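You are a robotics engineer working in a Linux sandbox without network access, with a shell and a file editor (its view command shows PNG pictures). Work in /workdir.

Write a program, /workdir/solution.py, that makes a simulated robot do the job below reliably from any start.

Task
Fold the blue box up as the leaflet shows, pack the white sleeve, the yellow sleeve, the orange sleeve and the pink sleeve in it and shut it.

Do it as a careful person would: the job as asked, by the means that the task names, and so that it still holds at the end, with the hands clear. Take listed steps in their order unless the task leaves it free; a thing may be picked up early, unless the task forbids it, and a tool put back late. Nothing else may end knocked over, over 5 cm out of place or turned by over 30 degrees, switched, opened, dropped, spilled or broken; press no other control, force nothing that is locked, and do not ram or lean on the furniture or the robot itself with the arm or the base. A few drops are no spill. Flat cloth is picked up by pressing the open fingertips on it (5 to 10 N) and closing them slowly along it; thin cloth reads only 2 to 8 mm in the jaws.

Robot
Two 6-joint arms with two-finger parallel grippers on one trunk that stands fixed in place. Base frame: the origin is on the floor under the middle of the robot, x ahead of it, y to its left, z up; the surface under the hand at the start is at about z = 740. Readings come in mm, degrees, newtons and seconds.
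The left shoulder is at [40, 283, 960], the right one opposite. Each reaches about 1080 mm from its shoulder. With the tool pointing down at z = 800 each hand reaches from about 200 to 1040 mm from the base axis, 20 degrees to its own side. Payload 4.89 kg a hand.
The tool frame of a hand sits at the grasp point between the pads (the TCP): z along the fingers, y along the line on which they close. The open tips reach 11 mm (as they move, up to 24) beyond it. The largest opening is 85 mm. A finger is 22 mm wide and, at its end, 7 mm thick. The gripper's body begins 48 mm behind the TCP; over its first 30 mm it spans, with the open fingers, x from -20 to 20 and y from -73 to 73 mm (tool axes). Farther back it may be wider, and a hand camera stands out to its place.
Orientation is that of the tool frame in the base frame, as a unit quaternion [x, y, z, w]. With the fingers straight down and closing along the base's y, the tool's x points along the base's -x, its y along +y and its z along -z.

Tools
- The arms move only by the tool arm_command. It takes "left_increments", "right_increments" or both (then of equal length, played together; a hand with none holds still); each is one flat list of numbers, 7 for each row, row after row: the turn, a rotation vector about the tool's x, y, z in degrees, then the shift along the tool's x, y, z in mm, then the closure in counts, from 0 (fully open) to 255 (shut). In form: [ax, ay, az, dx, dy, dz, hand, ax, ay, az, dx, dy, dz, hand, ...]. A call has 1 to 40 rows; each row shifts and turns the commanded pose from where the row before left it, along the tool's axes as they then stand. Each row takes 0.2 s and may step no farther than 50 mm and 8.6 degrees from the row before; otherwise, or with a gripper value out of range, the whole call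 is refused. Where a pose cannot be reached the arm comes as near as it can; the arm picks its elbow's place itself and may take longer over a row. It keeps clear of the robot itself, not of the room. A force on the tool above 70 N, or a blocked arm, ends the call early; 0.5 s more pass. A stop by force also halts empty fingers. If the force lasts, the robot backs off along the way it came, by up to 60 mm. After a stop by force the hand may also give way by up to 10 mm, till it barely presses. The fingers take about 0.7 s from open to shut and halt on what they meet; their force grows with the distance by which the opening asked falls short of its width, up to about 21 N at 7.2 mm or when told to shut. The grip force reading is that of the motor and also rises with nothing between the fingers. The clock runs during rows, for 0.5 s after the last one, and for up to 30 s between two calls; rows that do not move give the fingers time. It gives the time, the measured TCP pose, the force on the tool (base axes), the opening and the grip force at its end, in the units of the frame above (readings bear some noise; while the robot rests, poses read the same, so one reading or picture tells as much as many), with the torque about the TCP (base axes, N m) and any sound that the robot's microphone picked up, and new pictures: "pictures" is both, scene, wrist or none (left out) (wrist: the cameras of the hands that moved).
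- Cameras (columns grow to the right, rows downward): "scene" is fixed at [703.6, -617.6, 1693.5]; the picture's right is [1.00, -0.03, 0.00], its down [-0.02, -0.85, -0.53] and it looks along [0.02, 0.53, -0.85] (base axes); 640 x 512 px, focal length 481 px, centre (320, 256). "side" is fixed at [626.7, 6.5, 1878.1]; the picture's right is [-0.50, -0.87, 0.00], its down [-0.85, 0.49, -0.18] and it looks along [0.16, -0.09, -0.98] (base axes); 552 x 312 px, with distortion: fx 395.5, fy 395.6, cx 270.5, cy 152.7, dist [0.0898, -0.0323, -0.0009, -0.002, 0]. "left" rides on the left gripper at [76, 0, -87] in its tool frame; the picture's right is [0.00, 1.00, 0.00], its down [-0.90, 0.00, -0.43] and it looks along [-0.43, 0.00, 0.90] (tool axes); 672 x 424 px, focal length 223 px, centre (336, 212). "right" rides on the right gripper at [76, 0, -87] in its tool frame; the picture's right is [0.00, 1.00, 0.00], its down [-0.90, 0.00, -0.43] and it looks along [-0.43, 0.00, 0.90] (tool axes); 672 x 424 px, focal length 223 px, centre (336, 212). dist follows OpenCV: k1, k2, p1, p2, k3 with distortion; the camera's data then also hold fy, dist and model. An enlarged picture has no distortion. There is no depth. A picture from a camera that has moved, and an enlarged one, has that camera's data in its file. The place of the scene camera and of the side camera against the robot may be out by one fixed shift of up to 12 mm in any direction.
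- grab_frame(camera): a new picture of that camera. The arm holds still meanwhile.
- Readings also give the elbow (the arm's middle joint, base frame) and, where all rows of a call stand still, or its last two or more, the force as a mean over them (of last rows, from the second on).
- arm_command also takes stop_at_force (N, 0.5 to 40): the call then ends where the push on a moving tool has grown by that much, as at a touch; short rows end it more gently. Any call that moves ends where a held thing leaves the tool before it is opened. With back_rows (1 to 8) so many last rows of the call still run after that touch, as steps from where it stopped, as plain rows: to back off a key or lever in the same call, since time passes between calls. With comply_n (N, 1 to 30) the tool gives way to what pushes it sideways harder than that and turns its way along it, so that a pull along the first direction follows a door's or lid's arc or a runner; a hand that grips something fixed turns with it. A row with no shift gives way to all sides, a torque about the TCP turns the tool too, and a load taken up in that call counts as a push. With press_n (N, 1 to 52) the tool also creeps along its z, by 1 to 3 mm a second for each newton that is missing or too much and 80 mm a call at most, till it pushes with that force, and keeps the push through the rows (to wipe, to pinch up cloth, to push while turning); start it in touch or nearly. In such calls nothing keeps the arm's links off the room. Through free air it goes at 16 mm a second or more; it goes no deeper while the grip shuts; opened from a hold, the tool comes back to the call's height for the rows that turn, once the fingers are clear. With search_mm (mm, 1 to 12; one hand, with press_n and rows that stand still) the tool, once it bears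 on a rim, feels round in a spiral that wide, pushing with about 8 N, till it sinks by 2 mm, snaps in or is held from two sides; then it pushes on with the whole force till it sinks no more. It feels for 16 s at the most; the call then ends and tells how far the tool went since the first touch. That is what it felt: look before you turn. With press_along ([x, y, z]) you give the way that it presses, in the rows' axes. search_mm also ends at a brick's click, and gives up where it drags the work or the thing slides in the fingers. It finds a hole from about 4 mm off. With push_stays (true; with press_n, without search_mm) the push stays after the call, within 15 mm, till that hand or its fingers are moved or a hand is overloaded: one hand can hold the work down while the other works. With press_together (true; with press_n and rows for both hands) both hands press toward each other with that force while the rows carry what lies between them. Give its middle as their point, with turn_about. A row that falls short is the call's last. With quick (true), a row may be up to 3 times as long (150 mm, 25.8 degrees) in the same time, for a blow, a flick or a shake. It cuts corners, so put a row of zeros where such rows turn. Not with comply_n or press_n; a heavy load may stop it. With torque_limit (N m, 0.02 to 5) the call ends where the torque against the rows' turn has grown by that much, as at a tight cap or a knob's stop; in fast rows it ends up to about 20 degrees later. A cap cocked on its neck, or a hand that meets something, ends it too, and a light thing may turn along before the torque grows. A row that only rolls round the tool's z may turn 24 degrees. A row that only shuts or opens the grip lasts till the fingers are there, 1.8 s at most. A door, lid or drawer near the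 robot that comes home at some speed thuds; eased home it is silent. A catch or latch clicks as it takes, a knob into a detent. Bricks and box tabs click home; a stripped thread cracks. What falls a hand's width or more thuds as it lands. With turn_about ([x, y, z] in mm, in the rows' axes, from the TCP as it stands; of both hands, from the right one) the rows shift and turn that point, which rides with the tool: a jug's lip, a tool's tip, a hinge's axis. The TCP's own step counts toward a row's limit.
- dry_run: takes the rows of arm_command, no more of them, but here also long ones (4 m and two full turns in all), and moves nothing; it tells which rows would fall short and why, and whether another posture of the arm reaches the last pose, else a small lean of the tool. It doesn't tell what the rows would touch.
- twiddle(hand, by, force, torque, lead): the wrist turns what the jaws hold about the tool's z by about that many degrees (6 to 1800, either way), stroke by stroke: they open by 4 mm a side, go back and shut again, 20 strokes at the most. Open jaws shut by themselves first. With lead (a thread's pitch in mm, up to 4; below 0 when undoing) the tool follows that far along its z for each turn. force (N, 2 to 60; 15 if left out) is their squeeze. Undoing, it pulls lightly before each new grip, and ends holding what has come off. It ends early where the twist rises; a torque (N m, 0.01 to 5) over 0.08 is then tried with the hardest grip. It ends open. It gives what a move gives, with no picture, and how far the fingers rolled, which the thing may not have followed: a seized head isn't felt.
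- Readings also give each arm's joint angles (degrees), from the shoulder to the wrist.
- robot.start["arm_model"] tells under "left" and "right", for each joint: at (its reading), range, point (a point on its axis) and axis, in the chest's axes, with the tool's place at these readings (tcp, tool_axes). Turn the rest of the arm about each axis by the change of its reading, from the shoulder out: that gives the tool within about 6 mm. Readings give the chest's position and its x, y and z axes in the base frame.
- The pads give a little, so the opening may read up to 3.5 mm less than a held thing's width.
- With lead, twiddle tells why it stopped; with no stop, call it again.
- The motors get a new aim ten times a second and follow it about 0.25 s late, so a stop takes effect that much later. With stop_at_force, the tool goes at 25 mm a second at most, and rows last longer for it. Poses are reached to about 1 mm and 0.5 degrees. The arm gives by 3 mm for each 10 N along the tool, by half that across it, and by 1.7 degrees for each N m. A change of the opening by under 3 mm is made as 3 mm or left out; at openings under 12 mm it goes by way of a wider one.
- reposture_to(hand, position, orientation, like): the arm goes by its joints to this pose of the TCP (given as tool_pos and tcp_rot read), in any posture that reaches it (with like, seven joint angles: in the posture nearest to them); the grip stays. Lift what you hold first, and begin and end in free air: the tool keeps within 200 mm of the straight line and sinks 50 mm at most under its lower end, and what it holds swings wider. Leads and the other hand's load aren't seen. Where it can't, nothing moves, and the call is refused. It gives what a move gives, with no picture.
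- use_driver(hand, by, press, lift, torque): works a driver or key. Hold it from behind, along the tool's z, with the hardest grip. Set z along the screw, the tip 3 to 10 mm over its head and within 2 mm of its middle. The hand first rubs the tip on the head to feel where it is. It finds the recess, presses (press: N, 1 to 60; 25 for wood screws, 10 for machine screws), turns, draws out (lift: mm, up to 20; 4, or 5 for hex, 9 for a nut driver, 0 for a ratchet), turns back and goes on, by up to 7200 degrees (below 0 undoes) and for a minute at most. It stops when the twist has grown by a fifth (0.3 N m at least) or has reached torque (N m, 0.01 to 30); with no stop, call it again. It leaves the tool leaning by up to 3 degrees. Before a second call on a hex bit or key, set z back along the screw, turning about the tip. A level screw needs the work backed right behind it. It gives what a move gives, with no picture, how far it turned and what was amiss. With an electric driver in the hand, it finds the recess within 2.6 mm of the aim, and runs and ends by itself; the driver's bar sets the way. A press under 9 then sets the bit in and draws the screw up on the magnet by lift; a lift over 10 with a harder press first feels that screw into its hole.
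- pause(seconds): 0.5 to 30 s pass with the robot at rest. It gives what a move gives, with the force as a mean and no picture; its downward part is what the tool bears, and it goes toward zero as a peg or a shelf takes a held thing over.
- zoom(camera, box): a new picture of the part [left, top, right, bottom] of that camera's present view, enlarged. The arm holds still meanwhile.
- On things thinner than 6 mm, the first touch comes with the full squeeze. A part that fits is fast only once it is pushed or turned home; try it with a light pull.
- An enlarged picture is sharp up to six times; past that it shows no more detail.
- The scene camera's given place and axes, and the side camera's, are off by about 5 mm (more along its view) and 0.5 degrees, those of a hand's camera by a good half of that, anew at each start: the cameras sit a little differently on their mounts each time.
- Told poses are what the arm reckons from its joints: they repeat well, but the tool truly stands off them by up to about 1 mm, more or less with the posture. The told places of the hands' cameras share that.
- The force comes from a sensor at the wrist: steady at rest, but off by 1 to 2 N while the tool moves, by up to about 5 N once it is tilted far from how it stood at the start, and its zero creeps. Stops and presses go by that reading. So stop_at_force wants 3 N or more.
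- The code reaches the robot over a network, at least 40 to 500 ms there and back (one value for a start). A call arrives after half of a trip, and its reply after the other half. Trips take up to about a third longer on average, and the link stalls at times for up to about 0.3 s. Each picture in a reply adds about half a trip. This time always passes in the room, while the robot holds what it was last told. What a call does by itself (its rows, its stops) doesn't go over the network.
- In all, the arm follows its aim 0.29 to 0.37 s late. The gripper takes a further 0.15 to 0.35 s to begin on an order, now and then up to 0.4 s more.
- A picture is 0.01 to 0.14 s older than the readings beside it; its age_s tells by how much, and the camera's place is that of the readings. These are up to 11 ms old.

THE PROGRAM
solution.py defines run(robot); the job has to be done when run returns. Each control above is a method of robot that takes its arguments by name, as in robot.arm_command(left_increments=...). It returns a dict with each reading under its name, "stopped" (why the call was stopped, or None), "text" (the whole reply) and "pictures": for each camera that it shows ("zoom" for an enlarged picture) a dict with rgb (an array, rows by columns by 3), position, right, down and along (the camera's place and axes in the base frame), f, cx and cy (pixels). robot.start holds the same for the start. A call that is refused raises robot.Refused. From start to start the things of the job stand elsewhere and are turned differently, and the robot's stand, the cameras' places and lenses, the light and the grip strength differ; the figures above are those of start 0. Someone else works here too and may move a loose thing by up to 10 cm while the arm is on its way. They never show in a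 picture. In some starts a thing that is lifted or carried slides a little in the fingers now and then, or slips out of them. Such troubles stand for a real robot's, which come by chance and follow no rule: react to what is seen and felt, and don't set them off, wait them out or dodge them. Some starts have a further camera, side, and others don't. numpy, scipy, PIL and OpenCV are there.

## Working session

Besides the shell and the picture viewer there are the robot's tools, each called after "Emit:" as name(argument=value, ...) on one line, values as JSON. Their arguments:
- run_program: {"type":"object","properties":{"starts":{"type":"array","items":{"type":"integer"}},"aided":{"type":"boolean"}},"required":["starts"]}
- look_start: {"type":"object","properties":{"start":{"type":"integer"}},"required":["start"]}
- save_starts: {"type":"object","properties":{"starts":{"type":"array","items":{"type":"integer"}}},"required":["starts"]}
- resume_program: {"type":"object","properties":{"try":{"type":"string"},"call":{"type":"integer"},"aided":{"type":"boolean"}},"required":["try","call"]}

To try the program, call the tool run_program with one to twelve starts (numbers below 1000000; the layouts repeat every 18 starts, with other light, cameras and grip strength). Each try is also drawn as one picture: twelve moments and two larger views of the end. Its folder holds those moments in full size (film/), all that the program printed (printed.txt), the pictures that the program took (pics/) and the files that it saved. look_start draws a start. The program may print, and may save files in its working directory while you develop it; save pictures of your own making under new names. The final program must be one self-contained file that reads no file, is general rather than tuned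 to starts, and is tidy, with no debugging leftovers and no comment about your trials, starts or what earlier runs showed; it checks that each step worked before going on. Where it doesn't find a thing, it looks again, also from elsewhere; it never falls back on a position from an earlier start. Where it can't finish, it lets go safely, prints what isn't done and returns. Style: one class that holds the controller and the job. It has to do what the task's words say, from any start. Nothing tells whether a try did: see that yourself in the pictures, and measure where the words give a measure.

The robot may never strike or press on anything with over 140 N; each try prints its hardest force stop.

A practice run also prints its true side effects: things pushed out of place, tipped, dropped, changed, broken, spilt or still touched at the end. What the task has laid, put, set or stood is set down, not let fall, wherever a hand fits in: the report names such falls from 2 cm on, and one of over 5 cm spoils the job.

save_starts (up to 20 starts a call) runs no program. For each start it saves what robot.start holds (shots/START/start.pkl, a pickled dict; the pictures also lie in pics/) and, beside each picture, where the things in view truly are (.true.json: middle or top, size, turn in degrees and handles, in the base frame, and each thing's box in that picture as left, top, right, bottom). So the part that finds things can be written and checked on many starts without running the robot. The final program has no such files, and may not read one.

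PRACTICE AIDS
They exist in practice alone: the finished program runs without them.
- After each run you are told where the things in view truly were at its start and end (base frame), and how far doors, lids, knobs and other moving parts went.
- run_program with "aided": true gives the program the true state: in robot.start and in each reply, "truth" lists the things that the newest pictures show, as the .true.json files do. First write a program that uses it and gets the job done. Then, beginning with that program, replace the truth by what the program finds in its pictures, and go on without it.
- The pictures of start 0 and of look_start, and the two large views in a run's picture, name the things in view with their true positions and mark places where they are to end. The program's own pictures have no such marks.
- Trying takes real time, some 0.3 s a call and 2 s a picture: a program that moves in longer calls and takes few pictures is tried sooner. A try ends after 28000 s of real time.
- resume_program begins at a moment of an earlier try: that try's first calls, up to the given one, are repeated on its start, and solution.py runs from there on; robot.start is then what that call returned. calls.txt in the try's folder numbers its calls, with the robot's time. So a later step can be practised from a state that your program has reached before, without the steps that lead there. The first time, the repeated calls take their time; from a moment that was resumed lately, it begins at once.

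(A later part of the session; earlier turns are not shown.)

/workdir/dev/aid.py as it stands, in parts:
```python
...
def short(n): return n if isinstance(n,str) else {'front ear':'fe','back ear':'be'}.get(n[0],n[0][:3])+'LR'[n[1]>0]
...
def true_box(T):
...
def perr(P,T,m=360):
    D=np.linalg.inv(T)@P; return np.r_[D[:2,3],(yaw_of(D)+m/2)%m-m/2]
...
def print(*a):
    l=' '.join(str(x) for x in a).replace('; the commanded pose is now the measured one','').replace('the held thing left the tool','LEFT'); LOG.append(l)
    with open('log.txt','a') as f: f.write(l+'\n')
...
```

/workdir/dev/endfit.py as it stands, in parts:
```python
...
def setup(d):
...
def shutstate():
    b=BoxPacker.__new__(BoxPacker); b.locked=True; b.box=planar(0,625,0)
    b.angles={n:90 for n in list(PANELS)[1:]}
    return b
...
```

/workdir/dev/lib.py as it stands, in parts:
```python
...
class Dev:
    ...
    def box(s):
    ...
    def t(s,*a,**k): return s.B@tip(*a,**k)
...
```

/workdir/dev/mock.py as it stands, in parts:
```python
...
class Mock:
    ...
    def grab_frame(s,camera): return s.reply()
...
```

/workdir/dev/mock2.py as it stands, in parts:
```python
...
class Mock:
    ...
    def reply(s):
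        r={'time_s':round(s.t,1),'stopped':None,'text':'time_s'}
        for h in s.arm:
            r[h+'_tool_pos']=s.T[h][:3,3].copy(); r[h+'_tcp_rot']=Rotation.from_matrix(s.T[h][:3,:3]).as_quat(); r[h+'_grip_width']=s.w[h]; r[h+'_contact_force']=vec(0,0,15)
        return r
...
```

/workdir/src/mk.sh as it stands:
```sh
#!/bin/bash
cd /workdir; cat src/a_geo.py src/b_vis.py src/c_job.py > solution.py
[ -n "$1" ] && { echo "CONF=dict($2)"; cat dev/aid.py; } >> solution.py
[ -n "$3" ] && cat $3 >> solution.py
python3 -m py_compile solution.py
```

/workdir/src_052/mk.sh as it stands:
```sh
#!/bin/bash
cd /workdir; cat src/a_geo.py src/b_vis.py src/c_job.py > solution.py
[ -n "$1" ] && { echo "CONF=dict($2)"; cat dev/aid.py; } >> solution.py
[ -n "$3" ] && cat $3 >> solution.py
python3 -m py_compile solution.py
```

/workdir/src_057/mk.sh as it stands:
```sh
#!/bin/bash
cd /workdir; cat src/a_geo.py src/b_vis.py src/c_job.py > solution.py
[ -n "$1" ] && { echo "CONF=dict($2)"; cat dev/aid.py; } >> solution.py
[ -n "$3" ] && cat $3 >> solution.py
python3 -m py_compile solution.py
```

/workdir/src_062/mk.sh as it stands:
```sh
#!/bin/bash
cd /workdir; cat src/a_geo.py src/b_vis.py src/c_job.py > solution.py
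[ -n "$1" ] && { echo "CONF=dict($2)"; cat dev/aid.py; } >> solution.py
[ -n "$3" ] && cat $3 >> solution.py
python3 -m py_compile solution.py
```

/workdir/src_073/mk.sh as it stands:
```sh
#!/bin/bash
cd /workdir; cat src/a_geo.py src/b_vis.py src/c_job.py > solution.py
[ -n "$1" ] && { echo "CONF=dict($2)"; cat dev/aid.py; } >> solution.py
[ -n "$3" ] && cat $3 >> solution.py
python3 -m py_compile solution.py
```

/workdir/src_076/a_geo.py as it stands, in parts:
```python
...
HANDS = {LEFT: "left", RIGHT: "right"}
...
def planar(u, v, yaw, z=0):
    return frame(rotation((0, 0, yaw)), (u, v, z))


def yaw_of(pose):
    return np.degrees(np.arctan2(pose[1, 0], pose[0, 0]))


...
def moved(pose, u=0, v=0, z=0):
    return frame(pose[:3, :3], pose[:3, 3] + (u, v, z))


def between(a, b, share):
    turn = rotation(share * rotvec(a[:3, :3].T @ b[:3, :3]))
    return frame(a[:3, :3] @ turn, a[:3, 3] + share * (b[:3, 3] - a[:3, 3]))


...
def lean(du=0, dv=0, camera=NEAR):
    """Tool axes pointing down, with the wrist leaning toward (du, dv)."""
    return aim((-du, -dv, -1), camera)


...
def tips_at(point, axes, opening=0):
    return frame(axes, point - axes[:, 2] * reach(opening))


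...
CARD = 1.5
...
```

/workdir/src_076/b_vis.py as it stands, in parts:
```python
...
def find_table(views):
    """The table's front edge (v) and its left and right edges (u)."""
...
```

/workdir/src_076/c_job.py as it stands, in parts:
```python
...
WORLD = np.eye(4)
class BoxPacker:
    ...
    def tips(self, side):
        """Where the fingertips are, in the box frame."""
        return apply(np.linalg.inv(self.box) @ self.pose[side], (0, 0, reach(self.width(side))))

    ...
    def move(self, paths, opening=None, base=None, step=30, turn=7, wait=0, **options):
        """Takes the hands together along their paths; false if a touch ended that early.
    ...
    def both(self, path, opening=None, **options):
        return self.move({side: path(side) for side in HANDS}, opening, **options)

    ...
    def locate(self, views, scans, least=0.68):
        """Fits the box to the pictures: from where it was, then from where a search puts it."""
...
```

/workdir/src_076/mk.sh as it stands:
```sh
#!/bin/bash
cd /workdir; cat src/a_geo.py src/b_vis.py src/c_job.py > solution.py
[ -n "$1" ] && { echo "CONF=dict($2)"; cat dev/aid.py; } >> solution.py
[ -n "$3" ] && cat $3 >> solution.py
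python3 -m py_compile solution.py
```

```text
truly, parts that move: blue box left front ear turns from 90 (shut) to 0 (open) degrees: -0 at the start, -11.7 to 159.1 on the way, 89.7 at the end; blue box left wall top turns from 90 (shut) to 0 (open) degrees: 0 at the start, -0.2 to 102.3 on the way, 88.9 at the end; blue box left inner wall turns from 90 (shut) to 0 (open) degrees: 0 at the start, -0.6 to 106 on the way, 90.8 at the end; blue box left outer wall turns from 90 (shut) to 0 (open) degrees: 0 at the start, 0 to 90.4 on the way, 89.6 at the end; blue box front wall turns from 90 (shut) to 0 (open) degrees: 0 at the start, 0 to 143.8 on the way, 89.3 at the end; blue box left back ear turns from 90 (shut) to 0 (open) degrees: 0 at the start, -6.6 to 160.6 on the way, 89.7 at the end; blue box right inner wall turns from 90 (shut) to 0 (open) degrees: 0 at the start, -0.2 to 107.1 on the way, 91.3 at the end; blue box right front ear turns from 90 (shut) to 0 (open) degrees: -0 at the start, -11.7 to 155.6 on the way, 89.7 at the end
Could not pack the white sleeve: a move was stopped: stopped in row 4 (left hand): the held thing left the tool; the commanded pose is now the measured one.
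The box is folded, packed and shut.

start 80: the program ran to its end; ended at 881 s after 433 calls; force stops 0; side effects: none; picture: runs/076_start80/film.png
truly, at the start (base frame, mm): blue box middle [671.0, 0.0, 741.0], turned -87.0 degrees; white sleeve middle [679.0, 360.0, 762.0], turned -13.0 degrees; blue box inside top [675.0, 0.0, 742.0], turned -87.0 degrees; yellow sleeve middle [693.0, 509.0, 762.0], turned 131.0 degrees; orange sleeve middle [642.0, -288.0, 763.0], turned -95.0 degrees; pink sleeve middle [668.0, -463.0, 762.0], turned 145.0 degrees; blue box left inner wall middle [661.0, 211.0, 741.0], turned to 0.0 degrees (shut 90.0, open 0.0); blue box left wall top middle [663.0, 178.0, 741.0], turned to 0.0 degrees (shut 90.0, open 0.0); blue box left outer wall middle [664.0, 145.0, 741.0], turned to 0.0 degrees (shut 90.0, open 0.0); blue box left front ear middle [556.0, 142.0, 741.0], turned to -0.0 degrees (shut 90.0, open 0.0); blue box left back ear middle [772.0, 152.0, 741.0], turned to 0.0 degrees (shut 90.0, open 0.0); blue box right front ear middle [570.0, -151.0, 741.0], turned to 0.0 degrees (shut 90.0, open 0.0); blue box right inner wall middle [681.0, -210.0, 741.0], turned to -0.0 degrees (shut 90.0, open 0.0); blue box right wall top middle [679.0, -177.0, 741.0], turned to -0.0 degrees (shut 90.0, open 0.0); blue box right outer wall middle [678.0, -144.0, 741.0], turned to 0.0 degrees (shut 90.0, open 0.0); blue box left lid wing middle [886.0, 139.0, 741.0], turned to 0.0 degrees (shut 90.0, open 0.0)
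truly, at the end (base frame, mm): blue box middle [626.0, 0.0, 741.0], turned -90.0 degrees; white sleeve middle [633.0, 33.0, 764.0], turned 1.0 degrees; blue box inside top [630.0, 0.0, 742.0], turned -90.0 degrees; yellow sleeve middle [636.0, 77.0, 764.0], turned -179.0 degrees; orange sleeve middle [636.0, -11.0, 764.0], turned -179.0 degrees; pink sleeve middle [636.0, -70.0, 764.0], turned -179.0 degrees; blue box left wall top middle [626.0, 111.0, 803.0], turned to 88.6 degrees (shut 90.0, open 0.0); blue box right wall top middle [626.0, -111.0, 803.0], turned to 90.0 degrees (shut 90.0, open 0.0); blue box left lid wing middle [622.0, 105.0, 778.0], turned to 89.0 degrees (shut 90.0, open 0.0); blue box left front ear middle [582.0, 111.0, 771.0], turned to 89.7 degrees (shut 90.0, open 0.0); blue box right lid wing middle [622.0, -105.0, 778.0], turned to 89.0 degrees (shut 90.0, open 0.0); blue box right front ear middle [582.0, -111.0, 771.0], turned to 89.7 degrees (shut 90.0, open 0.0); blue box left outer wall middle [626.0, 114.0, 772.0], turned to 89.6 degrees (shut 90.0, open 0.0); blue box left inner wall middle [626.0, 108.0, 773.0], turned to 90.7 degrees (shut 90.0, open 0.0); blue box right outer wall middle [626.0, -114.0, 772.0], turned to 89.6 degrees (shut 90.0, open 0.0); blue box right inner wall middle [626.0, -108.0, 772.0], turned to 89.3 degrees (shut 90.0, open 0.0)
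truly, parts that move: blue box left inner wall turns from 90 (shut) to 0 (open) degrees: 0 at the start, -0.3 to 101.4 on the way, 90.7 at the end; blue box left wall top turns from 90 (shut) to 0 (open) degrees: 0 at the start, -0.3 to 100 on the way, 88.6 at the end; blue box left outer wall turns from 90 (shut) to 0 (open) degrees: 0 at the start, 0 to 90.1 on the way, 89.6 at the end; blue box left front ear turns from 90 (shut) to 0 (open) degrees: -0 at the start, -9.5 to 159.6 on the way, 89.7 at the end; blue box left back ear turns from 90 (shut) to 0 (open) degrees: 0 at the start, -7 to 159.9 on the way, 89.7 at the end; blue box right front ear turns from 90 (shut) to 0 (open) degrees: 0 at the start, -9.5 to 157.9 on the way, 89.7 at the end; blue box right inner wall turns from 90 (shut) to 0 (open) degrees: -0 at the start, -0.9 to 106.9 on the way, 89.3 at the end; blue box right wall top turns from 90 (shut) to 0 (open) degrees: -0 at the start, -0.4 to 100.8 on the way, 90 at the end
The box is folded, packed and shut.
```

```bash
cd /workdir; sed -n 1,95p runs/076_start77/calls.txt | cut -c1-160 | paste - - - | column -t | cut -c1-200; ls runs/076_start77/pics | grep png | head -34 | tr '\n' ' '; ls runs/076_start77/film
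```

```text
000_left.png 000_right.png 000_scene.png 000_side.png 003_left.png 004_right.png 008_left.png 009_right.png 013_left.png 014_right.png 018_right.png 024_right.png 028_right.png 031_right.png 035_right.png 041_right.png 045_right.png 051_right.png 055_right.png 059_right.png 062_right.png 068_right.png 072_left.png 073_right.png 087_left.png 088_right.png 104_left.png 105_right.png 109_left.png 110_right.png 122_left.png 123_right.png 144_right.png 163_left.png 00_0s.png
01_39s.png
02_72s.png
03_112s.png
04_165s.png
05_238s.png
06_298s.png
07_413s.png
08_575s.png
09_713s.png
10_833s.png
11_937s.pngbash: column: command not found
```

```bash
cd /workdir && sed -n 55,112p runs/076_start77/calls.txt | cut -c1-160 | paste - - - ; python - <<'E'
from PIL import Image
d='/workdir/runs/076_start77/'
n=['pics/072_left','pics/073_right','pics/087_left','pics/088_right','pics/104_left','pics/105_right']
W=Image.new('RGB',(1344,424*3))
for i,k in enumerate(n):
    W.paste(Image.open(d+k+'.png'),((i%2)*672,(i//2)*424))
W.resize((1120,1060)).save('dev/v.png')
E
```

```text
55 75.2 s pause	56 75.3 s grab_frame	57 81.1 s arm_command
58 82.3 s pause	59 82.4 s grab_frame	60 82.6 s grab_frame
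61 88.6 s arm_command	62 91.9 s arm_command	63 93.3 s arm_command
64 94.5 s arm_command	65 100.1 s arm_command	66 101.3 s arm_command
67 102.2 s arm_command	68 106.2 s arm_command	69 107.4 s pause
70 107.5 s grab_frame	71 107.7 s grab_frame	72 112.5 s arm_command
73 115.8 s arm_command	74 117.2 s arm_command	75 118.3 s arm_command
76 119.7 s arm_command	77 121.6 s arm_command	78 123.4 s arm_command
79 125.4 s arm_command	80 127.2 s arm_command	81 130.8 s arm_command
82 132.3 s arm_command	83 133.5 s pause	84 133.6 s grab_frame
85 133.8 s grab_frame	86 136.7 s arm_command	87 137.8 s pause
88 137.9 s grab_frame	89 138.1 s grab_frame	90 142.5 s arm_command
91 145.8 s arm_command	92 147.2 s arm_command	93 148.4 s arm_command
94 150.6 s arm_command	95 151.7 s arm_command	96 152.7 s arm_command
97 156.7 s arm_command	98 157.8 s pause	99 157.9 s grab_frame
100 158.1 s grab_frame	101 160.8 s arm_command	102 164.1 s arm_command
103 165.5 s arm_command	104 167.3 s arm_command	105 171.4 s arm_command
106 176.6 s arm_command	107 180.6 s arm_command	108 181.8 s arm_command
109 182.9 s pause	110 186.9 s arm_command	111 190.7 s arm_command
112 194.0 s arm_command		
```

View /workdir/dev/v.png

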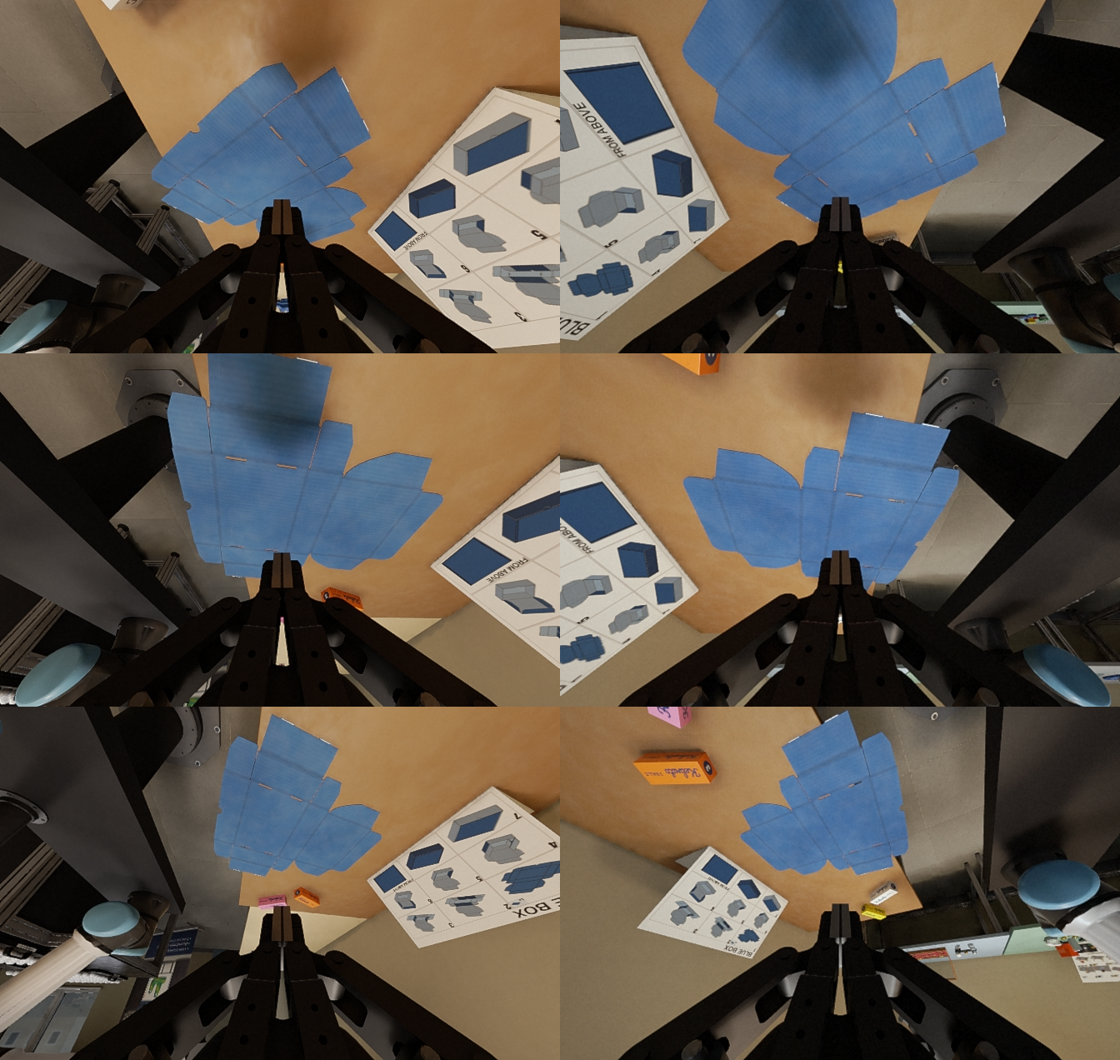

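```bash
cd /workdir && cat > dev/x8.py <<'E'

def run(robot):
    _print(robot.start['text'][:1500])
    T={}
    for c in ('scene','left','right'): T.update({t['name']:t for t in robot.grab_frame(camera=c).get('truth') or []})
    B,a=true_box(T); _print(B[:3,3].round(1),round(yaw_of(B),1),{short(k):round(v,1) for k,v in a.items()})
    s=BoxPacker(robot); s.box=B; _print([s.tips(h).round(1) for h in HANDS])
E
src/mk.sh aid "fix=0" dev/x8.py
```

```text
(no output)
```

Emit:
resume_program(try="076_start77", call=75, aided=true)

```text
start 77: the program ran to its end; ended at 119 s after 3 calls; force stops 0; side effects: dozen box right side is still touched; dozen box left side is still touched; picture: runs/077_start77/film.png
truly, at the start (base frame, mm): blue box middle [604.0, 97.0, 741.0], turned -142.0 degrees; white sleeve middle [547.0, 415.0, 762.0], turned -153.0 degrees; blue box inside top [607.0, 94.0, 742.0], turned -142.0 degrees; yellow sleeve middle [657.0, 568.0, 762.0], turned 117.0 degrees; orange sleeve middle [558.0, -235.0, 762.0], turned -13.0 degrees; pink sleeve middle [578.0, -366.0, 762.0], turned 175.0 degrees; blue box left front ear middle [654.0, 272.0, 741.0], turned to -0.0 degrees (shut 90.0, open 0.0); blue box right lid wing middle [639.0, -157.0, 741.0], turned to 0.0 degrees (shut 90.0, open 0.0); blue box left inner wall middle [771.0, 226.0, 741.0], turned to 0.0 degrees (shut 90.0, open 0.0); blue box left wall top middle [745.0, 206.0, 741.0], turned to 0.0 degrees (shut 90.0, open 0.0); blue box left outer wall middle [718.0, 186.0, 741.0], turned to 0.0 degrees (shut 90.0, open 0.0); blue box lid middle [738.0, -75.0, 741.0], turned to 0.0 degrees (shut 90.0, open 0.0); blue box right back ear middle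 [555.0, -78.0, 741.0], turned to 0.0 degrees (shut 90.0, open 0.0); blue box tuck flap middle [803.0, -158.0, 741.0], turned to -0.0 degrees (shut 90.0, open 0.0); blue box back wall middle [671.0, 10.0, 741.0], turned to -0.0 degrees (shut 90.0, open 0.0); blue box front wall middle [537.0, 183.0, 741.0], turned to 0.0 degrees (shut 90.0, open 0.0)
truly, at the end (base frame, mm): blue box middle [487.0, 35.0, 741.0], turned -99.0 degrees; white sleeve middle [547.0, 415.0, 762.0], turned -153.0 degrees; blue box inside top [491.0, 35.0, 742.0], turned -99.0 degrees; yellow sleeve middle [657.0, 568.0, 762.0], turned 117.0 degrees; orange sleeve middle [734.0, -308.0, 762.0], turned -30.0 degrees; pink sleeve middle [588.0, -387.0, 762.0], turned -150.0 degrees; blue box left outer wall middle [510.0, 178.0, 741.0], turned to -0.0 degrees (shut 90.0, open 0.0); blue box right outer wall middle [464.0, -107.0, 741.0], turned to -0.0 degrees (shut 90.0, open 0.0); blue box left wall top middle [515.0, 211.0, 741.0], turned to 0.4 degrees (shut 90.0, open 0.0); blue box right wall top middle [459.0, -140.0, 741.0], turned to 0.4 degrees (shut 90.0, open 0.0); blue box left inner wall middle [520.0, 243.0, 741.0], turned to -0.0 degrees (shut 90.0, open 0.0); blue box right inner wall middle [454.0, -173.0, 741.0], turned to -0.2 degrees (shut 90.0, open 0.0); blue box right back ear middle [571.0, -127.0, 741.0], turned to 0.0 degrees (shut 90.0, open 0.0); blue box left back ear middle [617.0, 163.0, 741.0], turned to 0.1 degrees (shut 90.0, open 0.0); blue box left front ear middle [404.0, 197.0, 741.0], turned to 0.1 degrees (shut 90.0, open 0.0); blue box right front ear middle [357.0, -92.0, 741.0], turned to -0.1 degrees (shut 90.0, open 0.0)
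truly, parts that move: blue box left front ear turns from 90 (shut) to 0 (open) degrees: -0 at the start, -0 to 0.1 on the way, 0.1 at the end; blue box right lid wing turns from 90 (shut) to 0 (open) degrees: 0 at the start, 0 to 0 on the way, 0 at the end; blue box left inner wall turns from 90 (shut) to 0 (open) degrees: 0 at the start, 0 to 0 on the way, -0 at the end; blue box left wall top turns from 90 (shut) to 0 (open) degrees: 0 at the start, 0 to 0.4 on the way, 0.4 at the end; blue box left outer wall turns from 90 (shut) to 0 (open) degrees: 0 at the start, 0 to 0 on the way, -0 at the end; blue box lid turns from 90 (shut) to 0 (open) degrees: 0 at the start, 0 to 0 on the way, 0 at the end; blue box right back ear turns from 90 (shut) to 0 (open) degrees: 0 at the start, 0 to 0.1 on the way, 0 at the end; blue box tuck flap turns from 90 (shut) to 0 (open) degrees: -0 at the start, -0 to -0 on the way, -0 at the end
time_s: 118.3
left_tool_pos: [534.2, 175.0, 766.1]
left_tcp_rot: [0.079, 0.997, 0.001, 0.001]
left_contact_force: [-4.4, 0.2, 17.3]
left_torque: [0.19, 0.09, 0.01]
left_grip_width: 20.5
left_grip_force: 1.3
left_joint angles: [12.8, 28.2, 0.0, 118.3, 146.6, 90.1, 3.7]
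left_elbow: [253.8, 369.0, 1334.9]
right_tool_pos: [489.1, -111.0, 765.7]
right_tcp_rot: [0.079, 0.997, 0.0, 0.0]
right_contact_force: [-3.0, -1.3, 16.8]
right_torque: [-0.06, 0.17, 0.01]
right_grip_width: 20.5
right_grip_force: 0.8
right_joint angles: [21.0, 27.8, 0.0, 119.2, 146.9, 90.0, 30.2]
right_elbow: [241.9, -341.9, 1336.0]
left joints allow a turn about the tool's z of: [170.0, -170.0]
right joints allow a turn about the tool's z of: [140.0, -200.0]
chest position: [-0.6, 0.1, 960.0]
chest axes: [[1.0, 0.0, 0.0007], [0.0, 1.0, 0.0], [-0.0007, 0.0, 1.0]]
[-35. 487.   0.] -9.1 {'outL': -0.0, 'outR': -0.0, 'topL': 0.4, 'topR': 0.4, 'innL': -0.0, 'innR': -0.2, 'beR': 0.0, 'beL': 0.1, 'feL': 0.1, 'feR': -0.1}
[array([-145.8,   24.4,    1.8]), array([143.8,  25.2,   1.4])]
```

Emit:
resume_program(try="076_start77", call=76, aided=true)

```text
start 77: the program ran to its end; ended at 120 s after 3 calls; force stops 1, the hardest at 70 N; side effects: dozen box right side is still touched; dozen box left side is still touched; picture: runs/078_start77/film.png
truly, at the start (base frame, mm): blue box middle [604.0, 97.0, 741.0], turned -142.0 degrees; white sleeve middle [547.0, 415.0, 762.0], turned -153.0 degrees; blue box inside top [607.0, 94.0, 742.0], turned -142.0 degrees; yellow sleeve middle [657.0, 568.0, 762.0], turned 117.0 degrees; orange sleeve middle [558.0, -235.0, 762.0], turned -13.0 degrees; pink sleeve middle [578.0, -366.0, 762.0], turned 175.0 degrees; blue box left front ear middle [654.0, 272.0, 741.0], turned to -0.0 degrees (shut 90.0, open 0.0); blue box right lid wing middle [639.0, -157.0, 741.0], turned to 0.0 degrees (shut 90.0, open 0.0); blue box left inner wall middle [771.0, 226.0, 741.0], turned to 0.0 degrees (shut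 90.0, open 0.0); blue box left wall top middle [745.0, 206.0, 741.0], turned to 0.0 degrees (shut 90.0, open 0.0); blue box left outer wall middle [718.0, 186.0, 741.0], turned to 0.0 degrees (shut 90.0, open 0.0); blue box lid middle [738.0, -75.0, 741.0], turned to 0.0 degrees (shut 90.0, open 0.0); blue box right back ear middle [555.0, -78.0, 741.0], turned to 0.0 degrees (shut 90.0, open 0.0); blue box tuck flap middle [803.0, -158.0, 741.0], turned to -0.0 degrees (shut 90.0, open 0.0); blue box back wall middle [671.0, 10.0, 741.0], turned to -0.0 degrees (shut 90.0, open 0.0); blue box front wall middle [537.0, 183.0, 741.0], turned to 0.0 degrees (shut 90.0, open 0.0)
truly, at the end (base frame, mm): blue box middle [486.0, 33.0, 741.0], turned -99.0 degrees; white sleeve middle [547.0, 415.0, 762.0], turned -153.0 degrees; blue box inside top [490.0, 33.0, 742.0], turned -99.0 degrees; yellow sleeve middle [657.0, 568.0, 762.0], turned 117.0 degrees; orange sleeve middle [734.0, -308.0, 762.0], turned -30.0 degrees; pink sleeve middle [588.0, -387.0, 762.0], turned -150.0 degrees; blue box left outer wall middle [508.0, 176.0, 741.0], turned to -0.0 degrees (shut 90.0, open 0.0); blue box right outer wall middle [464.0, -109.0, 741.0], turned to -0.0 degrees (shut 90.0, open 0.0); blue box left wall top middle [513.0, 209.0, 741.0], turned to 0.6 degrees (shut 90.0, open 0.0); blue box right wall top middle [459.0, -142.0, 741.0], turned to 1.0 degrees (shut 90.0, open 0.0); blue box left inner wall middle [518.0, 242.0, 741.0], turned to -0.0 degrees (shut 90.0, open 0.0); blue box right inner wall middle [454.0, -175.0, 742.0], turned to -0.2 degrees (shut 90.0, open 0.0); blue box right back ear middle [571.0, -128.0, 741.0], turned to 0.0 degrees (shut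 90.0, open 0.0); blue box left back ear middle [615.0, 162.0, 741.0], turned to 0.1 degrees (shut 90.0, open 0.0); blue box left front ear middle [402.0, 195.0, 741.0], turned to 0.1 degrees (shut 90.0, open 0.0); blue box right front ear middle [357.0, -95.0, 741.0], turned to -0.1 degrees (shut 90.0, open 0.0)
truly, parts that move: blue box left front ear turns from 90 (shut) to 0 (open) degrees: -0 at the start, -0 to 0.1 on the way, 0.1 at the end; blue box right lid wing turns from 90 (shut) to 0 (open) degrees: 0 at the start, 0 to 0 on the way, 0 at the end; blue box left inner wall turns from 90 (shut) to 0 (open) degrees: 0 at the start, 0 to 0 on the way, -0 at the end; blue box left wall top turns from 90 (shut) to 0 (open) degrees: 0 at the start, 0 to 0.6 on the way, 0.6 at the end; blue box left outer wall turns from 90 (shut) to 0 (open) degrees: 0 at the start, 0 to 0 on the way, -0 at the end; blue box lid turns from 90 (shut) to 0 (open) degrees: 0 at the start, 0 to 0 on the way, 0 at the end; blue box right back ear turns from 90 (shut) to 0 (open) degrees: 0 at the start, 0 to 0 on the way, 0 at the end; blue box tuck flap turns from 90 (shut) to 0 (open) degrees: -0 at the start, -0 to -0 on the way, -0 at the end
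time_s: 119.7
left_tool_pos: [532.8, 173.4, 766.8]
left_tcp_rot: [0.073, 0.997, 0.003, 0.005]
left_contact_force: [-0.1, -1.0, 1.0]
left_torque: [0.04, 0.01, 0.0]
left_grip_width: 20.2
left_grip_force: 0.6
left_joint angles: [13.2, 28.0, 0.0, 118.7, 147.1, 90.5, 4.8]
left_elbow: [251.8, 368.0, 1334.9]
right_tool_pos: [489.4, -113.3, 766.2]
right_tcp_rot: [0.074, 0.997, 0.001, -0.001]
right_contact_force: [0.8, -0.4, 1.5]
right_torque: [0.02, 0.05, 0.0]
right_grip_width: 20.2
right_grip_force: 0.2
right_joint angles: [20.7, 27.5, 0.0, 119.4, 146.9, 89.9, 29.2]
right_elbow: [240.9, -343.9, 1337.0]
left joints allow a turn about the tool's z of: [180.0, -170.0]
right joints allow a turn about the tool's z of: [140.0, -200.0]
chest position: [-0.1, -0.1, 960.2]
chest axes: [[1.0, 0.0, 0.0001], [0.0, 1.0, -0.0001], [-0.0001, 0.0001, 1.0]]
stops so far: 1, the hardest at 70 N
stopped in row 4 (right hand): the force on the tool passed its limit at 70 N (the readings are from after the stop); the commanded pose is now the measured one
[-33. 486.   0.] -8.6 {'outL': -0.0, 'outR': -0.0, 'topL': 0.6, 'topR': 1.0, 'innL': -0.0, 'innR': -0.2, 'beR': 0.0, 'beL': 0.1, 'feL': 0.1, 'feR': -0.1}
[array([-146. ,   25.4,    2.5]), array([144.1,  25.3,   1.9])]
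```

```bash
cd /workdir && grep -l "passed its limit" runs/*/printed.txt runs/*/log.txt 2>/dev/null; grep -h "passed its limit" runs/*/printed.txt runs/*/log.txt 2>/dev/null | cut -c1-170; ls -d runs/*_start* | wc -l; sed -n 1,200p dev/aid.py | cut -c1-220
```

```text
runs/013_start9/printed.txt
runs/014_start9/printed.txt
runs/015_start9/printed.txt
runs/017_start9/printed.txt
runs/019_start9/printed.txt
runs/024_start9/printed.txt
runs/038_start3/printed.txt
runs/039_start3/printed.txt
runs/044_start3/printed.txt
runs/062_start49/printed.txt
runs/064_start49/printed.txt
runs/065_start46/printed.txt
runs/076_start77/printed.txt
runs/078_start77/printed.txt
runs/053_start22/log.txt
runs/064_start49/log.txt
runs/065_start46/log.txt
   ! 146.4 stopped in row 8 (left hand): the force on the tool passed its limit at 70 N (the readings are from after the stop); the commanded pose is now the measured one
   ! 147.8 stopped in row 3 (left hand): the force on the tool passed its limit at 80 N (the readings are from after the stop); the commanded pose is now the measured one
   ! 58.0 stopped in row 22 (right hand): the force on the tool passed its limit at 70 N (the readings are from after the stop); the commanded pose is now the measured on
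    if 'passed its limit' in r['stopped']: raise RuntimeError('force stop')
   ! 181.9 stopped in row 9 (right hand): the force on the tool passed its limit at 97 N (the readings are from after the stop); the commanded pose is now the measured on
    if 'passed its limit' in r['stopped']: raise RuntimeError('force stop')
   ! 192.5 stopped in row 4 (left hand): the force on the tool passed its limit at 75 N (the readings are from after the stop); the commanded pose is now the measured one
    if 'passed its limit' in r['stopped']: raise RuntimeError('force stop')
   ! 213.9 stopped in row 4 (left hand): the force on the tool passed its limit at 93 N (the readings are from after the stop) (hand on the other arm); the commanded pose
    if 'passed its limit' in r['stopped']: raise RuntimeError('force stop')
   ! 225.6 stopped in row 8 (right hand): the force on the tool passed its limit at 70 N (the readings are from after the stop); the commanded pose is now the measured on
    if 'passed its limit' in r['stopped']: raise RuntimeError('force stop')
  [401] ! stopped in row 9 (left hand): the force on the tool passed its limit at 86 N (the readings are from after the stop); the commanded pose is now the measured one
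Could not roll the left wall in: a move was stopped: stopped in row 9 (left hand): the force on the tool passed its limit at 86 N (the readings are from after the stop); 
  [354] ! stopped in row 3 (left hand): the force on the tool passed its limit at 72 N (the readings are from after the stop); the commanded pose is now the measured one
Could not roll the left wall in: a move was stopped: stopped in row 3 (left hand): the force on the tool passed its limit at 72 N (the readings are from after the stop); 
  [402] ! stopped in row 3 (left hand): the force on the tool passed its limit at 75 N (the readings are from after the stop); the commanded pose is now the measured one
Could not roll the left wall in: a move was stopped: stopped in row 3 (left hand): the force on the tool passed its limit at 75 N (the readings are from after the stop); 
  [448] ! stopped in row 3 (left hand): the force on the tool passed its limit at 76 N (the readings are from after the stop); the commanded pose is now the measured one
Could not roll the left wall in: a move was stopped: stopped in row 3 (left hand): the force on the tool passed its limit at 76 N (the readings are from after the stop); 
  [110] ! stopped in row 7 (left hand): the force on the tool passed its limit at 70 N (the readings are from after the stop); the commanded pose is now the measured one
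Could not bring the blank to the table's edge: a move was stopped: stopped in row 7 (left hand): the force on the tool passed its limit at 70 N (the readings are from aft
Could not raise the front wall: a move was stopped: stopped in row 27 (left hand): the force on the tool passed its limit at 70 N (the readings are from after the stop); 
  [215] ! stopped in row 27 (left hand): the force on the tool passed its limit at 70 N (the readings are from after the stop)
RuntimeError: a move was stopped: stopped in row 1 (left hand): the force on the tool passed its limit at 70 N (the readings are from after the stop); the commanded pose 
Could not bring the blank to the table's edge: a move was stopped: stopped in row 4 (right hand): the force on the tool passed its limit at 70 N (the readings are from af
stopped in row 4 (right hand): the force on the tool passed its limit at 70 N (the readings are from after the stop); the commanded pose is now the measured one
  [586] ! stopped in row 14 (right hand): the force on the tool passed its limit at 70 N (the readings are from after the stop)
Could not roll the right wall in: a move was stopped: stopped in row 14 (right hand): the force on the tool passed its limit at 70 N (the readings are from after the stop
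  [215] ! stopped in row 27 (left hand): the force on the tool passed its limit at 70 N (the readings are from after the stop)
  [943] ! stopped in row 1 (left hand): the force on the tool passed its limit at 70 N (the readings are from after the stop)
134


# ===================== development aid =====================
import pickle, glob, os, sys, time, traceback
np.set_printoptions(precision=1, suppress=True, linewidth=220)
NAMES={'front wall':'front','back wall':'back','lid':'lid','tuck flap':'flap'}
for g,n in HANDS.items():
    NAMES.update({n+' front ear':('front ear',g),n+' back ear':('back ear',g),n+' outer wall':('outer',g),n+' wall top':('top',g),n+' inner wall':('inner',g),n+' lid wing':('wing',g)})
PIV={'front':(0,-78.3),'back':(0,78.3),('outer',-1):(-113.2,0),('outer',1):(113.2,0)}
def short(n): return n if isinstance(n,str) else {'front ear':'fe','back ear':'be'}.get(n[0],n[0][:3])+'LR'[n[1]>0]
def tpose(t,z=None):
    P=np.linalg.inv(BENCH)@planar(*t['centre'][:2],t['yaw'],t['centre'][2])
    if z is not None: P[2,3]=z
    return P
def true_box(T):
    if 'blue box' not in T: return None,{}
    b=T['blue box']; X=[(0,0)]; Y=[b['centre'][:2]]; ang={}
    for n,t in T.items():
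        if 'now' in t and n[9:] in NAMES:
            k=NAMES[n[9:]]; ang[k]=t['now']
            if k in PIV: X.append(PIV[k]); Y.append(t['pivot'][:2])
    X=np.array(X,float); Y=np.array(Y,float); a=np.radians(b['yaw'])
    if len(X)>2:
        x=X-X.mean(0); y=Y-Y.mean(0); a2=np.arctan2((x[:,0]*y[:,1]-x[:,1]*y[:,0]).sum(),(x*y).sum())
        a+=np.clip((a2-a+np.pi)%(2*np.pi)-np.pi,-.0087,.0087)
    R=rotation((0,0,np.degrees(a))); return np.linalg.inv(BENCH)@frame(R,[*(Y-X@R[:2,:2].T).mean(0),740]),ang
def perr(P,T,m=360):
    D=np.linalg.inv(T)@P; return np.r_[D[:2,3],(yaw_of(D)+m/2)%m-m/2]
class Aided(BoxPacker):
    def __init__(s,robot):
        s.T={}; s.stage=0; s.k=0; s.rec=[]; s.log={}; s.lastS={}; super().__init__(robot)
        if CONF.get('state'):
            L=pickle.load(open(glob.glob(f"/workdir/runs/{CONF['state'][0]}*/state.pkl")[0],'rb'))
            s.__dict__.update([x for x in L.values() if x['stage']==CONF['state'][1]][0]); s.aimed=dict(s.pose); s.opening={g:s.width(g) for g in HANDS}
        elif s.reply['time_s']>0:
            for f in sorted(glob.glob('/workdir/runs/*/state.pkl'))[::-1]:
                x=[v for k,v in pickle.load(open(f,'rb')).items() if np.abs(np.subtract(k,s.key())).max()<=2]; x=x and x[0]
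                if x: s.__dict__.update(x); s.angles.update(dict(front=90,back=90) if s.locked else {}); print('state from',f,'stage',s.stage); break
            else: raise RuntimeError(f'no state {s.key()}')
    def key(s): return (s.reply['time_s'],*np.round(s.reply['left_tool_pos']),*np.round(s.reply['right_tool_pos']))
    def say(s,*a): print(f"  [{s.reply['time_s']:.0f}]",*a)
    def move(s,paths,*a,**k):
        r=super().move(paths,*a,**k)
        if CONF.get('trace') and s.stage in CONF.get('at',range(99)):
            f=sys._getframe(1)
            while f.f_code.co_name in('go','both','grip','move','play','fly'): f=f.f_back
            g=list(paths)[0]; s.probe(f'{f.f_code.co_name[:9]}:{f.f_lineno} {HANDS[g][0]}',CONF['trace'],hand=g)
            if CONF.get('pics'): s.robot.grab_frame(camera=CONF['pics'])
        return r
    def read(s,r):
        super().read(r)
        for l in r['text'].split('\n'):
            if re.search(r'heard|reach|stopped|blocked',l) and not l.startswith(('left_','right_')) and not('left the tool' in l and not getattr(s,'load',None)): s.say('!',l[:170].replace('the force on the tool changed b
    def picture(s,side):
        s.shot=s.robot.grab_frame(camera=HANDS[side]); return s.shot['pictures'][HANDS[side]]
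    def shoot(s,side):
        a=s.aimed[side]; v=super().shoot(side); d=apart(a,s.aimed[side])
        c=apply(np.linalg.inv(s.pose[side]),(v.pose@np.linalg.inv(s.mount[side]))[:3,3])-(76,0,-87)
        if d[0]>3 or np.abs(c).max()>2: s.say('resync',np.array(d),c)
        T={t['name']:t for t in s.shot.get('truth') or []}
        if s.reply['time_s']-getattr(s,'tT',-9)>1.5: s.T={}
        s.T.update(T); s.tT=s.reply['time_s']; p=s.shot['pictures'][HANDS[side]]
        v.raw=dict(side=side,pic={**{k:p[k] for k in p if k!='rgb'},'png':cv2.imencode('.png',np.asarray(p['rgb']))[1]},mount=s.mount[side].copy(),tool=s.pose[side].copy(),T=T)
        for n in SLOTS:
            if n+' sleeve' in T:
                c=np.array(T[n+' sleeve']['centre'])
                if n in s.lastS and np.linalg.norm(c-s.lastS[n])>12 and n!=getattr(s,'busy',None) and n not in s.packed: s.say('MOVED',n,s.lastS[n],c)
                s.lastS[n]=c
        return v
    def record(s,kind,views,**k):
        s.k+=1
        pickle.dump(dict(kind=kind,stage=s.stage,views=[v.raw for v in views],box=s.box,angles=dict(s.angles),colours=s.colours,sleeves=dict(s.sleeves),packed=dict(s.packed),table=s.table,T=dict(s.T),**k),open(f'rec_{s.s
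    def sweep(s,st):
        V=super().sweep(st); s.T={}
        for v in V: s.T.update(v.raw['T'])
        s.record('sweep',V); return V
    def check_box(s,ok,names=()):
        B,ang=true_box(s.T)
        if B is None: s.say('box ok' if ok else 'box LOST',perr(s.box,WORLD),*[f'{short(n)} {s.angles[n]:.0f}' for n in names]); return ok
        e=perr(s.box,B); da={n:s.angles.get(n,0)-a for n,a in ang.items()}
        bad=not ok or np.abs(e[:2]).max()>4 or abs(e[2])>1.8 or any(abs(da.get(n,0))>15 for n in names) or any(abs(da.get(n,0))>8 for n in('lid','back','front'))
        s.say('box' if ok else 'LOST',perr(B,WORLD).round(),'err',e,*[f'{short(n)} {ang[n]:.0f}{da[n]:+.0f}' if n in ang else f'{short(n)} ?{s.angles[n]:.0f}' for n in PANELS if n in names or abs(da.get(n,0))>5],'BAD' if
        if bad and CONF.get('fix',1): s.box=B; s.angles.update(ang); return True
        return ok
    def locate(s,views,scans,*a):
        s.record('locate',views,scans=scans); return s.check_box(super().locate(views,scans,*a),scans)
    def survey(s):
        super().survey(); s.check_box(True); s.say('table',s.table.ravel(),'mounts',*[np.r_[rotvec(m[:3,:3]),m[:3,3]] for m in s.mount.values()])
    def name_sleeves(s,views):
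        try: super().name_sleeves(views)
        except RuntimeError as e:
            s.say('NAMES FAIL',e)
            if not(s.T and CONF.get('fix',1)): raise
        out=[]
        for n in SLOTS:
            if n not in s.packed and n+' sleeve' in s.T:
                P=tpose(s.T[n+' sleeve']); e=perr(s.sleeves.get(n,WORLD),P,180); out+=[n[0],e]
                if np.abs(e).max()>8:
                    out+=['BAD']
                    if CONF.get('fix',1): s.sleeves[n]=P
        s.say('sleeves',*out)
    def refind(s,n,views):
        s.record('refind',views,name=n); t=s.T.get(n+' sleeve'); d=super().refind(n,views)
        if t and np.isfinite(d):
            P=tpose(t); e=perr(s.sleeves[n],P,180); bad=np.abs(e).max()>5
            if bad or np.abs(e).max()>2.5 or d>8: s.say('refind',n,round(d),'err',e,'BAD' if bad else '')
            if bad and CONF.get('fix',1): s.sleeves[n]=P
        elif not np.isfinite(d): s.say('refind',n,'LOST')
        return d
    def pick(s,n,tips):
        s.busy=None; s.want=n; r=super().pick(n,tips); s.busy=n; return r
    def find_grasp(s,load):
        keep=s.shoot; got=[]; g0=load.grasp
        s.shoot=lambda g:got.append(keep(g)) or got[-1]
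        try: r=super().find_grasp(load)
        finally: del s.shoot
        t=s.T.get(s.want+' sleeve')
        if got and t:
            c=apply(np.linalg.inv(s.pose[load.side]),tpose(t)[:3,3]); bad=np.abs(c-load.grasp[:3,3]).max()>3.5
            s.record('grip',got,name=s.want,load=dict(vars(load)),g0=g0)
            if bad or not r or apart(load.grasp,g0)[0]>2 or apart(load.grasp,g0)[1]>0.5: s.say('grasp',r,load.grasp[:3,3],round(load.grasp[2,0]*57),'true',c,t.get('tilt'),'BAD' if bad else '')
        elif not r: s.say('grasp none',s.width(load.side))
        return r
    def peek(s,side,expected):
        keep=s.shoot; got=[]
        s.shoot=lambda g:got.append(keep(g)) or got[-1]
        try: r=super().peek(side,expected)
        finally: del s.shoot
        s.record('peek',got,expected=expected); B,_=true_box(s.T)
        s.say('packed' if r else 'PEEK FAIL',*[x for n,P in s.packed.items() for x in (n[0],perr(P,planar(0,0,90),180)[[1,0,2]].round()*(-1,1,1),perr(np.linalg.inv(B)@tpose(s.T[n+' sleeve']),planar(0,0,90),180)[[1,0,2]].
        return r
    def attempt(s,title,*a):
        s.log[s.key()]=pickle.loads(pickle.dumps({k:v for k,v in s.__dict__.items() if k not in('robot','reply','pose','log','rec','shot')})); pickle.dump(s.log,open('state.pkl','wb'))
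        print(s.stage,title,s.reply['time_s'])
        if CONF.get('once'): a[0](*a[1:]); return True
        return super().attempt(title,*a)
    def run(s):
        S=s.steps()
        for s.stage in range(s.stage,len(S)):
            if s.stage>CONF.get('last',99) or not s.attempt(*S[s.stage]): break
        else: print('DONE',s.reply['time_s'])
        s.stage+=s.stage==len(S)-1; s.log[s.key()]={k:v for k,v in s.__dict__.items() if k not in('robot','reply','pose','log','rec','shot')}; pickle.dump(s.log,open('state.pkl','wb'))
LOG=[]; _print=print
def print(*a):
    l=' '.join(str(x) for x in a).replace('; the commanded pose is now the measured one','').replace('the held thing left the tool','LEFT'); LOG.append(l)
    with open('log.txt','a') as f: f.write(l+'\n')
def run(robot):
    try: Aided(robot).run()
    except Exception: print(''.join(traceback.format_exc().split('\n')[-12:])[-500:])
    _print(LOG[-1][-300:])
def probe(s,tag,side,cam=None,hand=None):
    if side==2: side=hand
    """true state of one side"""
    r=s.robot.grab_frame(camera=cam or 'scene'); T={t['name']:t for t in r.get('truth') or []}; B,a=true_box(T)
    if B is None: B=s.box
    hand=hand or side; Bi=np.linalg.inv(B); tip=apply(Bi@s.pose[hand],(0,0,reach(s.width(hand)))); F=lambda g:(Bi@np.linalg.inv(BENCH))[:3,:3]@s.reply[HANDS[g]+'_contact_force']
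    s.say(tag,*[f'{short(n)[:3]} {a[n]:.0f}' for n in a if n in('front','back','lid') or (not isinstance(n,str) and (n[1]==side or 'ear' in n[0]) and n[0]!='wing')],'| d',perr(B,s.box),'tip',tip,'w',s.width(hand),'F',F(h
Aided.probe=probe
```

```bash
cd /workdir && cat > dev/e6.py <<'E'
from endfit import *
d='/workdir/runs/076_start77'
f,view=setup(d)
V=[view(p) for p in f[:6]]
edge=find_table(V)[0]
b=shutstate(); b.locked=False; b.angles={}; b.box=planar(0,edge+38,0)
ok=b.locate([view(d+'/pics/087_left.png'),view(d+'/pics/088_right.png')],{})
print(ok,edge,b.box[:2,3],yaw_of(b.box))
open('/workdir/dev/x8.py','w').write(f'''
def run(robot):
    s=BoxPacker(robot); s.box=np.array({b.box.tolist()}); goal=planar(0,{edge}+38,0)
    held={{h:moved(tips_at((145*h,25,CARD),lean(),20),z=-7) for h in HANDS}}
    s.aimed={{h:s.box@held[h] for h in HANDS}}; s.opening={{h:20 for h in HANDS}}
    def F(): return [s.reply[n+'_contact_force'] for n in HANDS.values()]
    def state():
        T={{}}
        for c in ('scene','left','right'): T.update({{t['name']:t for t in robot.grab_frame(camera=c).get('truth') or []}})
        return perr(true_box(T)[0],goal)
    a,b=s.box,goal
    if CONF.get('dz'):
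        held={{h:moved(held[h],z=CONF['dz']) for h in HANDS}}; s.move(held,wait=1)
    for k in range(CONF.get('n',1)):
        try: s.both(lambda h:[between(a,b,x)@held[h] for x in np.linspace(0,1,7)],base=WORLD,step=12,turn=3)
        except RuntimeError as e: _print(k,e); break
        if k%10==0: _print(k,F(),state())
        a,b=b,a
''')
E
cd dev && python e6.py && cd .. && src/mk.sh aid "fix=0,n=60" dev/x8.py
```

```text
(no output)
```

Emit:
resume_program(try="076_start77", call=75, aided=true)

```text
start 77: the program ran to its end; ended at 201 s after 50 calls; force stops 1, the hardest at 70 N; side effects: dozen box is still touched; dozen box right side is still touched; dozen box right inner is still touched; dozen box left side is still touched; picture: runs/079_start77/film.png
truly, at the start (base frame, mm): blue box middle [604.0, 97.0, 741.0], turned -142.0 degrees; white sleeve middle [547.0, 415.0, 762.0], turned -153.0 degrees; blue box inside top [607.0, 94.0, 742.0], turned -142.0 degrees; yellow sleeve middle [657.0, 568.0, 762.0], turned 117.0 degrees; orange sleeve middle [558.0, -235.0, 762.0], turned -13.0 degrees; pink sleeve middle [578.0, -366.0, 762.0], turned 175.0 degrees; blue box left front ear middle [654.0, 272.0, 741.0], turned to -0.0 degrees (shut 90.0, open 0.0); blue box right lid wing middle [639.0, -157.0, 741.0], turned to 0.0 degrees (shut 90.0, open 0.0); blue box left inner wall middle [771.0, 226.0, 741.0], turned to 0.0 degrees (shut 90.0, open 0.0); blue box left wall top middle [745.0, 206.0, 741.0], turned to 0.0 degrees (shut 90.0, open 0.0); blue box left outer wall middle [718.0, 186.0, 741.0], turned to 0.0 degrees (shut 90.0, open 0.0); blue box lid middle [738.0, -75.0, 741.0], turned to 0.0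 degrees (shut 90.0, open 0.0); blue box right back ear middle [555.0, -78.0, 741.0], turned to 0.0 degrees (shut 90.0, open 0.0); blue box tuck flap middle [803.0, -158.0, 741.0], turned to -0.0 degrees (shut 90.0, open 0.0); blue box back wall middle [671.0, 10.0, 741.0], turned to -0.0 degrees (shut 90.0, open 0.0); blue box front wall middle [537.0, 183.0, 741.0], turned to 0.0 degrees (shut 90.0, open 0.0)
truly, at the end (base frame, mm): blue box middle [492.0, 41.0, 741.0], turned -98.0 degrees; white sleeve middle [547.0, 415.0, 762.0], turned -153.0 degrees; blue box inside top [496.0, 41.0, 742.0], turned -98.0 degrees; yellow sleeve middle [657.0, 568.0, 762.0], turned 117.0 degrees; orange sleeve middle [734.0, -308.0, 762.0], turned -30.0 degrees; pink sleeve middle [588.0, -387.0, 762.0], turned -150.0 degrees; blue box right wall top middle [468.0, -135.0, 741.0], turned to -0.0 degrees (shut 90.0, open 0.0); blue box left outer wall middle [513.0, 184.0, 741.0], turned to -0.0 degrees (shut 90.0, open 0.0); blue box right outer wall middle [472.0, -102.0, 741.0], turned to -0.0 degrees (shut 90.0, open 0.0); blue box right inner wall middle [463.0, -168.0, 741.0], turned to 0.5 degrees (shut 90.0, open 0.0); blue box left wall top middle [517.0, 217.0, 741.0], turned to 0.7 degrees (shut 90.0, open 0.0); blue box right back ear middle [579.0, -119.0, 741.0], turned to 0.1 degrees (shut 90.0, open 0.0); blue box left inner wall middle [522.0, 250.0, 741.0], turned to 0.0 degrees (shut 90.0, open 0.0); blue box left front ear middle [406.0, 201.0, 741.0], turned to 0.1 degrees (shut 90.0, open 0.0); blue box left back ear middle [620.0, 171.0, 741.0], turned to 0.2 degrees (shut 90.0, open 0.0); blue box right front ear middle [365.0, -89.0, 741.0], turned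 to -0.3 degrees (shut 90.0, open 0.0)
truly, parts that move: blue box left front ear turns from 90 (shut) to 0 (open) degrees: -0 at the start, -0 to 0.1 on the way, 0.1 at the end; blue box right lid wing turns from 90 (shut) to 0 (open) degrees: 0 at the start, 0 to 0 on the way, 0 at the end; blue box left inner wall turns from 90 (shut) to 0 (open) degrees: 0 at the start, -0.1 to 0 on the way, 0 at the end; blue box left wall top turns from 90 (shut) to 0 (open) degrees: 0 at the start, 0 to 1.3 on the way, 0.7 at the end; blue box left outer wall turns from 90 (shut) to 0 (open) degrees: 0 at the start, 0 to 0 on the way, -0 at the end; blue box lid turns from 90 (shut) to 0 (open) degrees: 0 at the start, 0 to 0 on the way, 0 at the end; blue box right back ear turns from 90 (shut) to 0 (open) degrees: 0 at the start, 0 to 0.1 on the way, 0.1 at the end; blue box tuck flap turns from 90 (shut) to 0 (open) degrees: -0 at the start, -0 to -0 on the way, -0 at the end
0 [[6.8, 2.6, 14.5], [-1.2, 5.1, 16.9]] [-9.   4.4 -1.5]
10 [[5.5, 3.5, 14.9], [-0.8, 5.9, 16.9]] [-13.    6.1  -1.8]
20 [[6.6, 2.6, 17.7], [-3.5, 7.0, 19.2]] [-14.7   6.8  -1.3]
30 [[6.8, 2.9, 16.7], [-1.2, 6.7, 19.0]] [-30.7  13.4  -3.5]
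35 a move was stopped: stopped in row 5 (left hand): the force on the tool passed its limit at 70 N (the readings are from after the stop); the commanded pose is now the measured one
```

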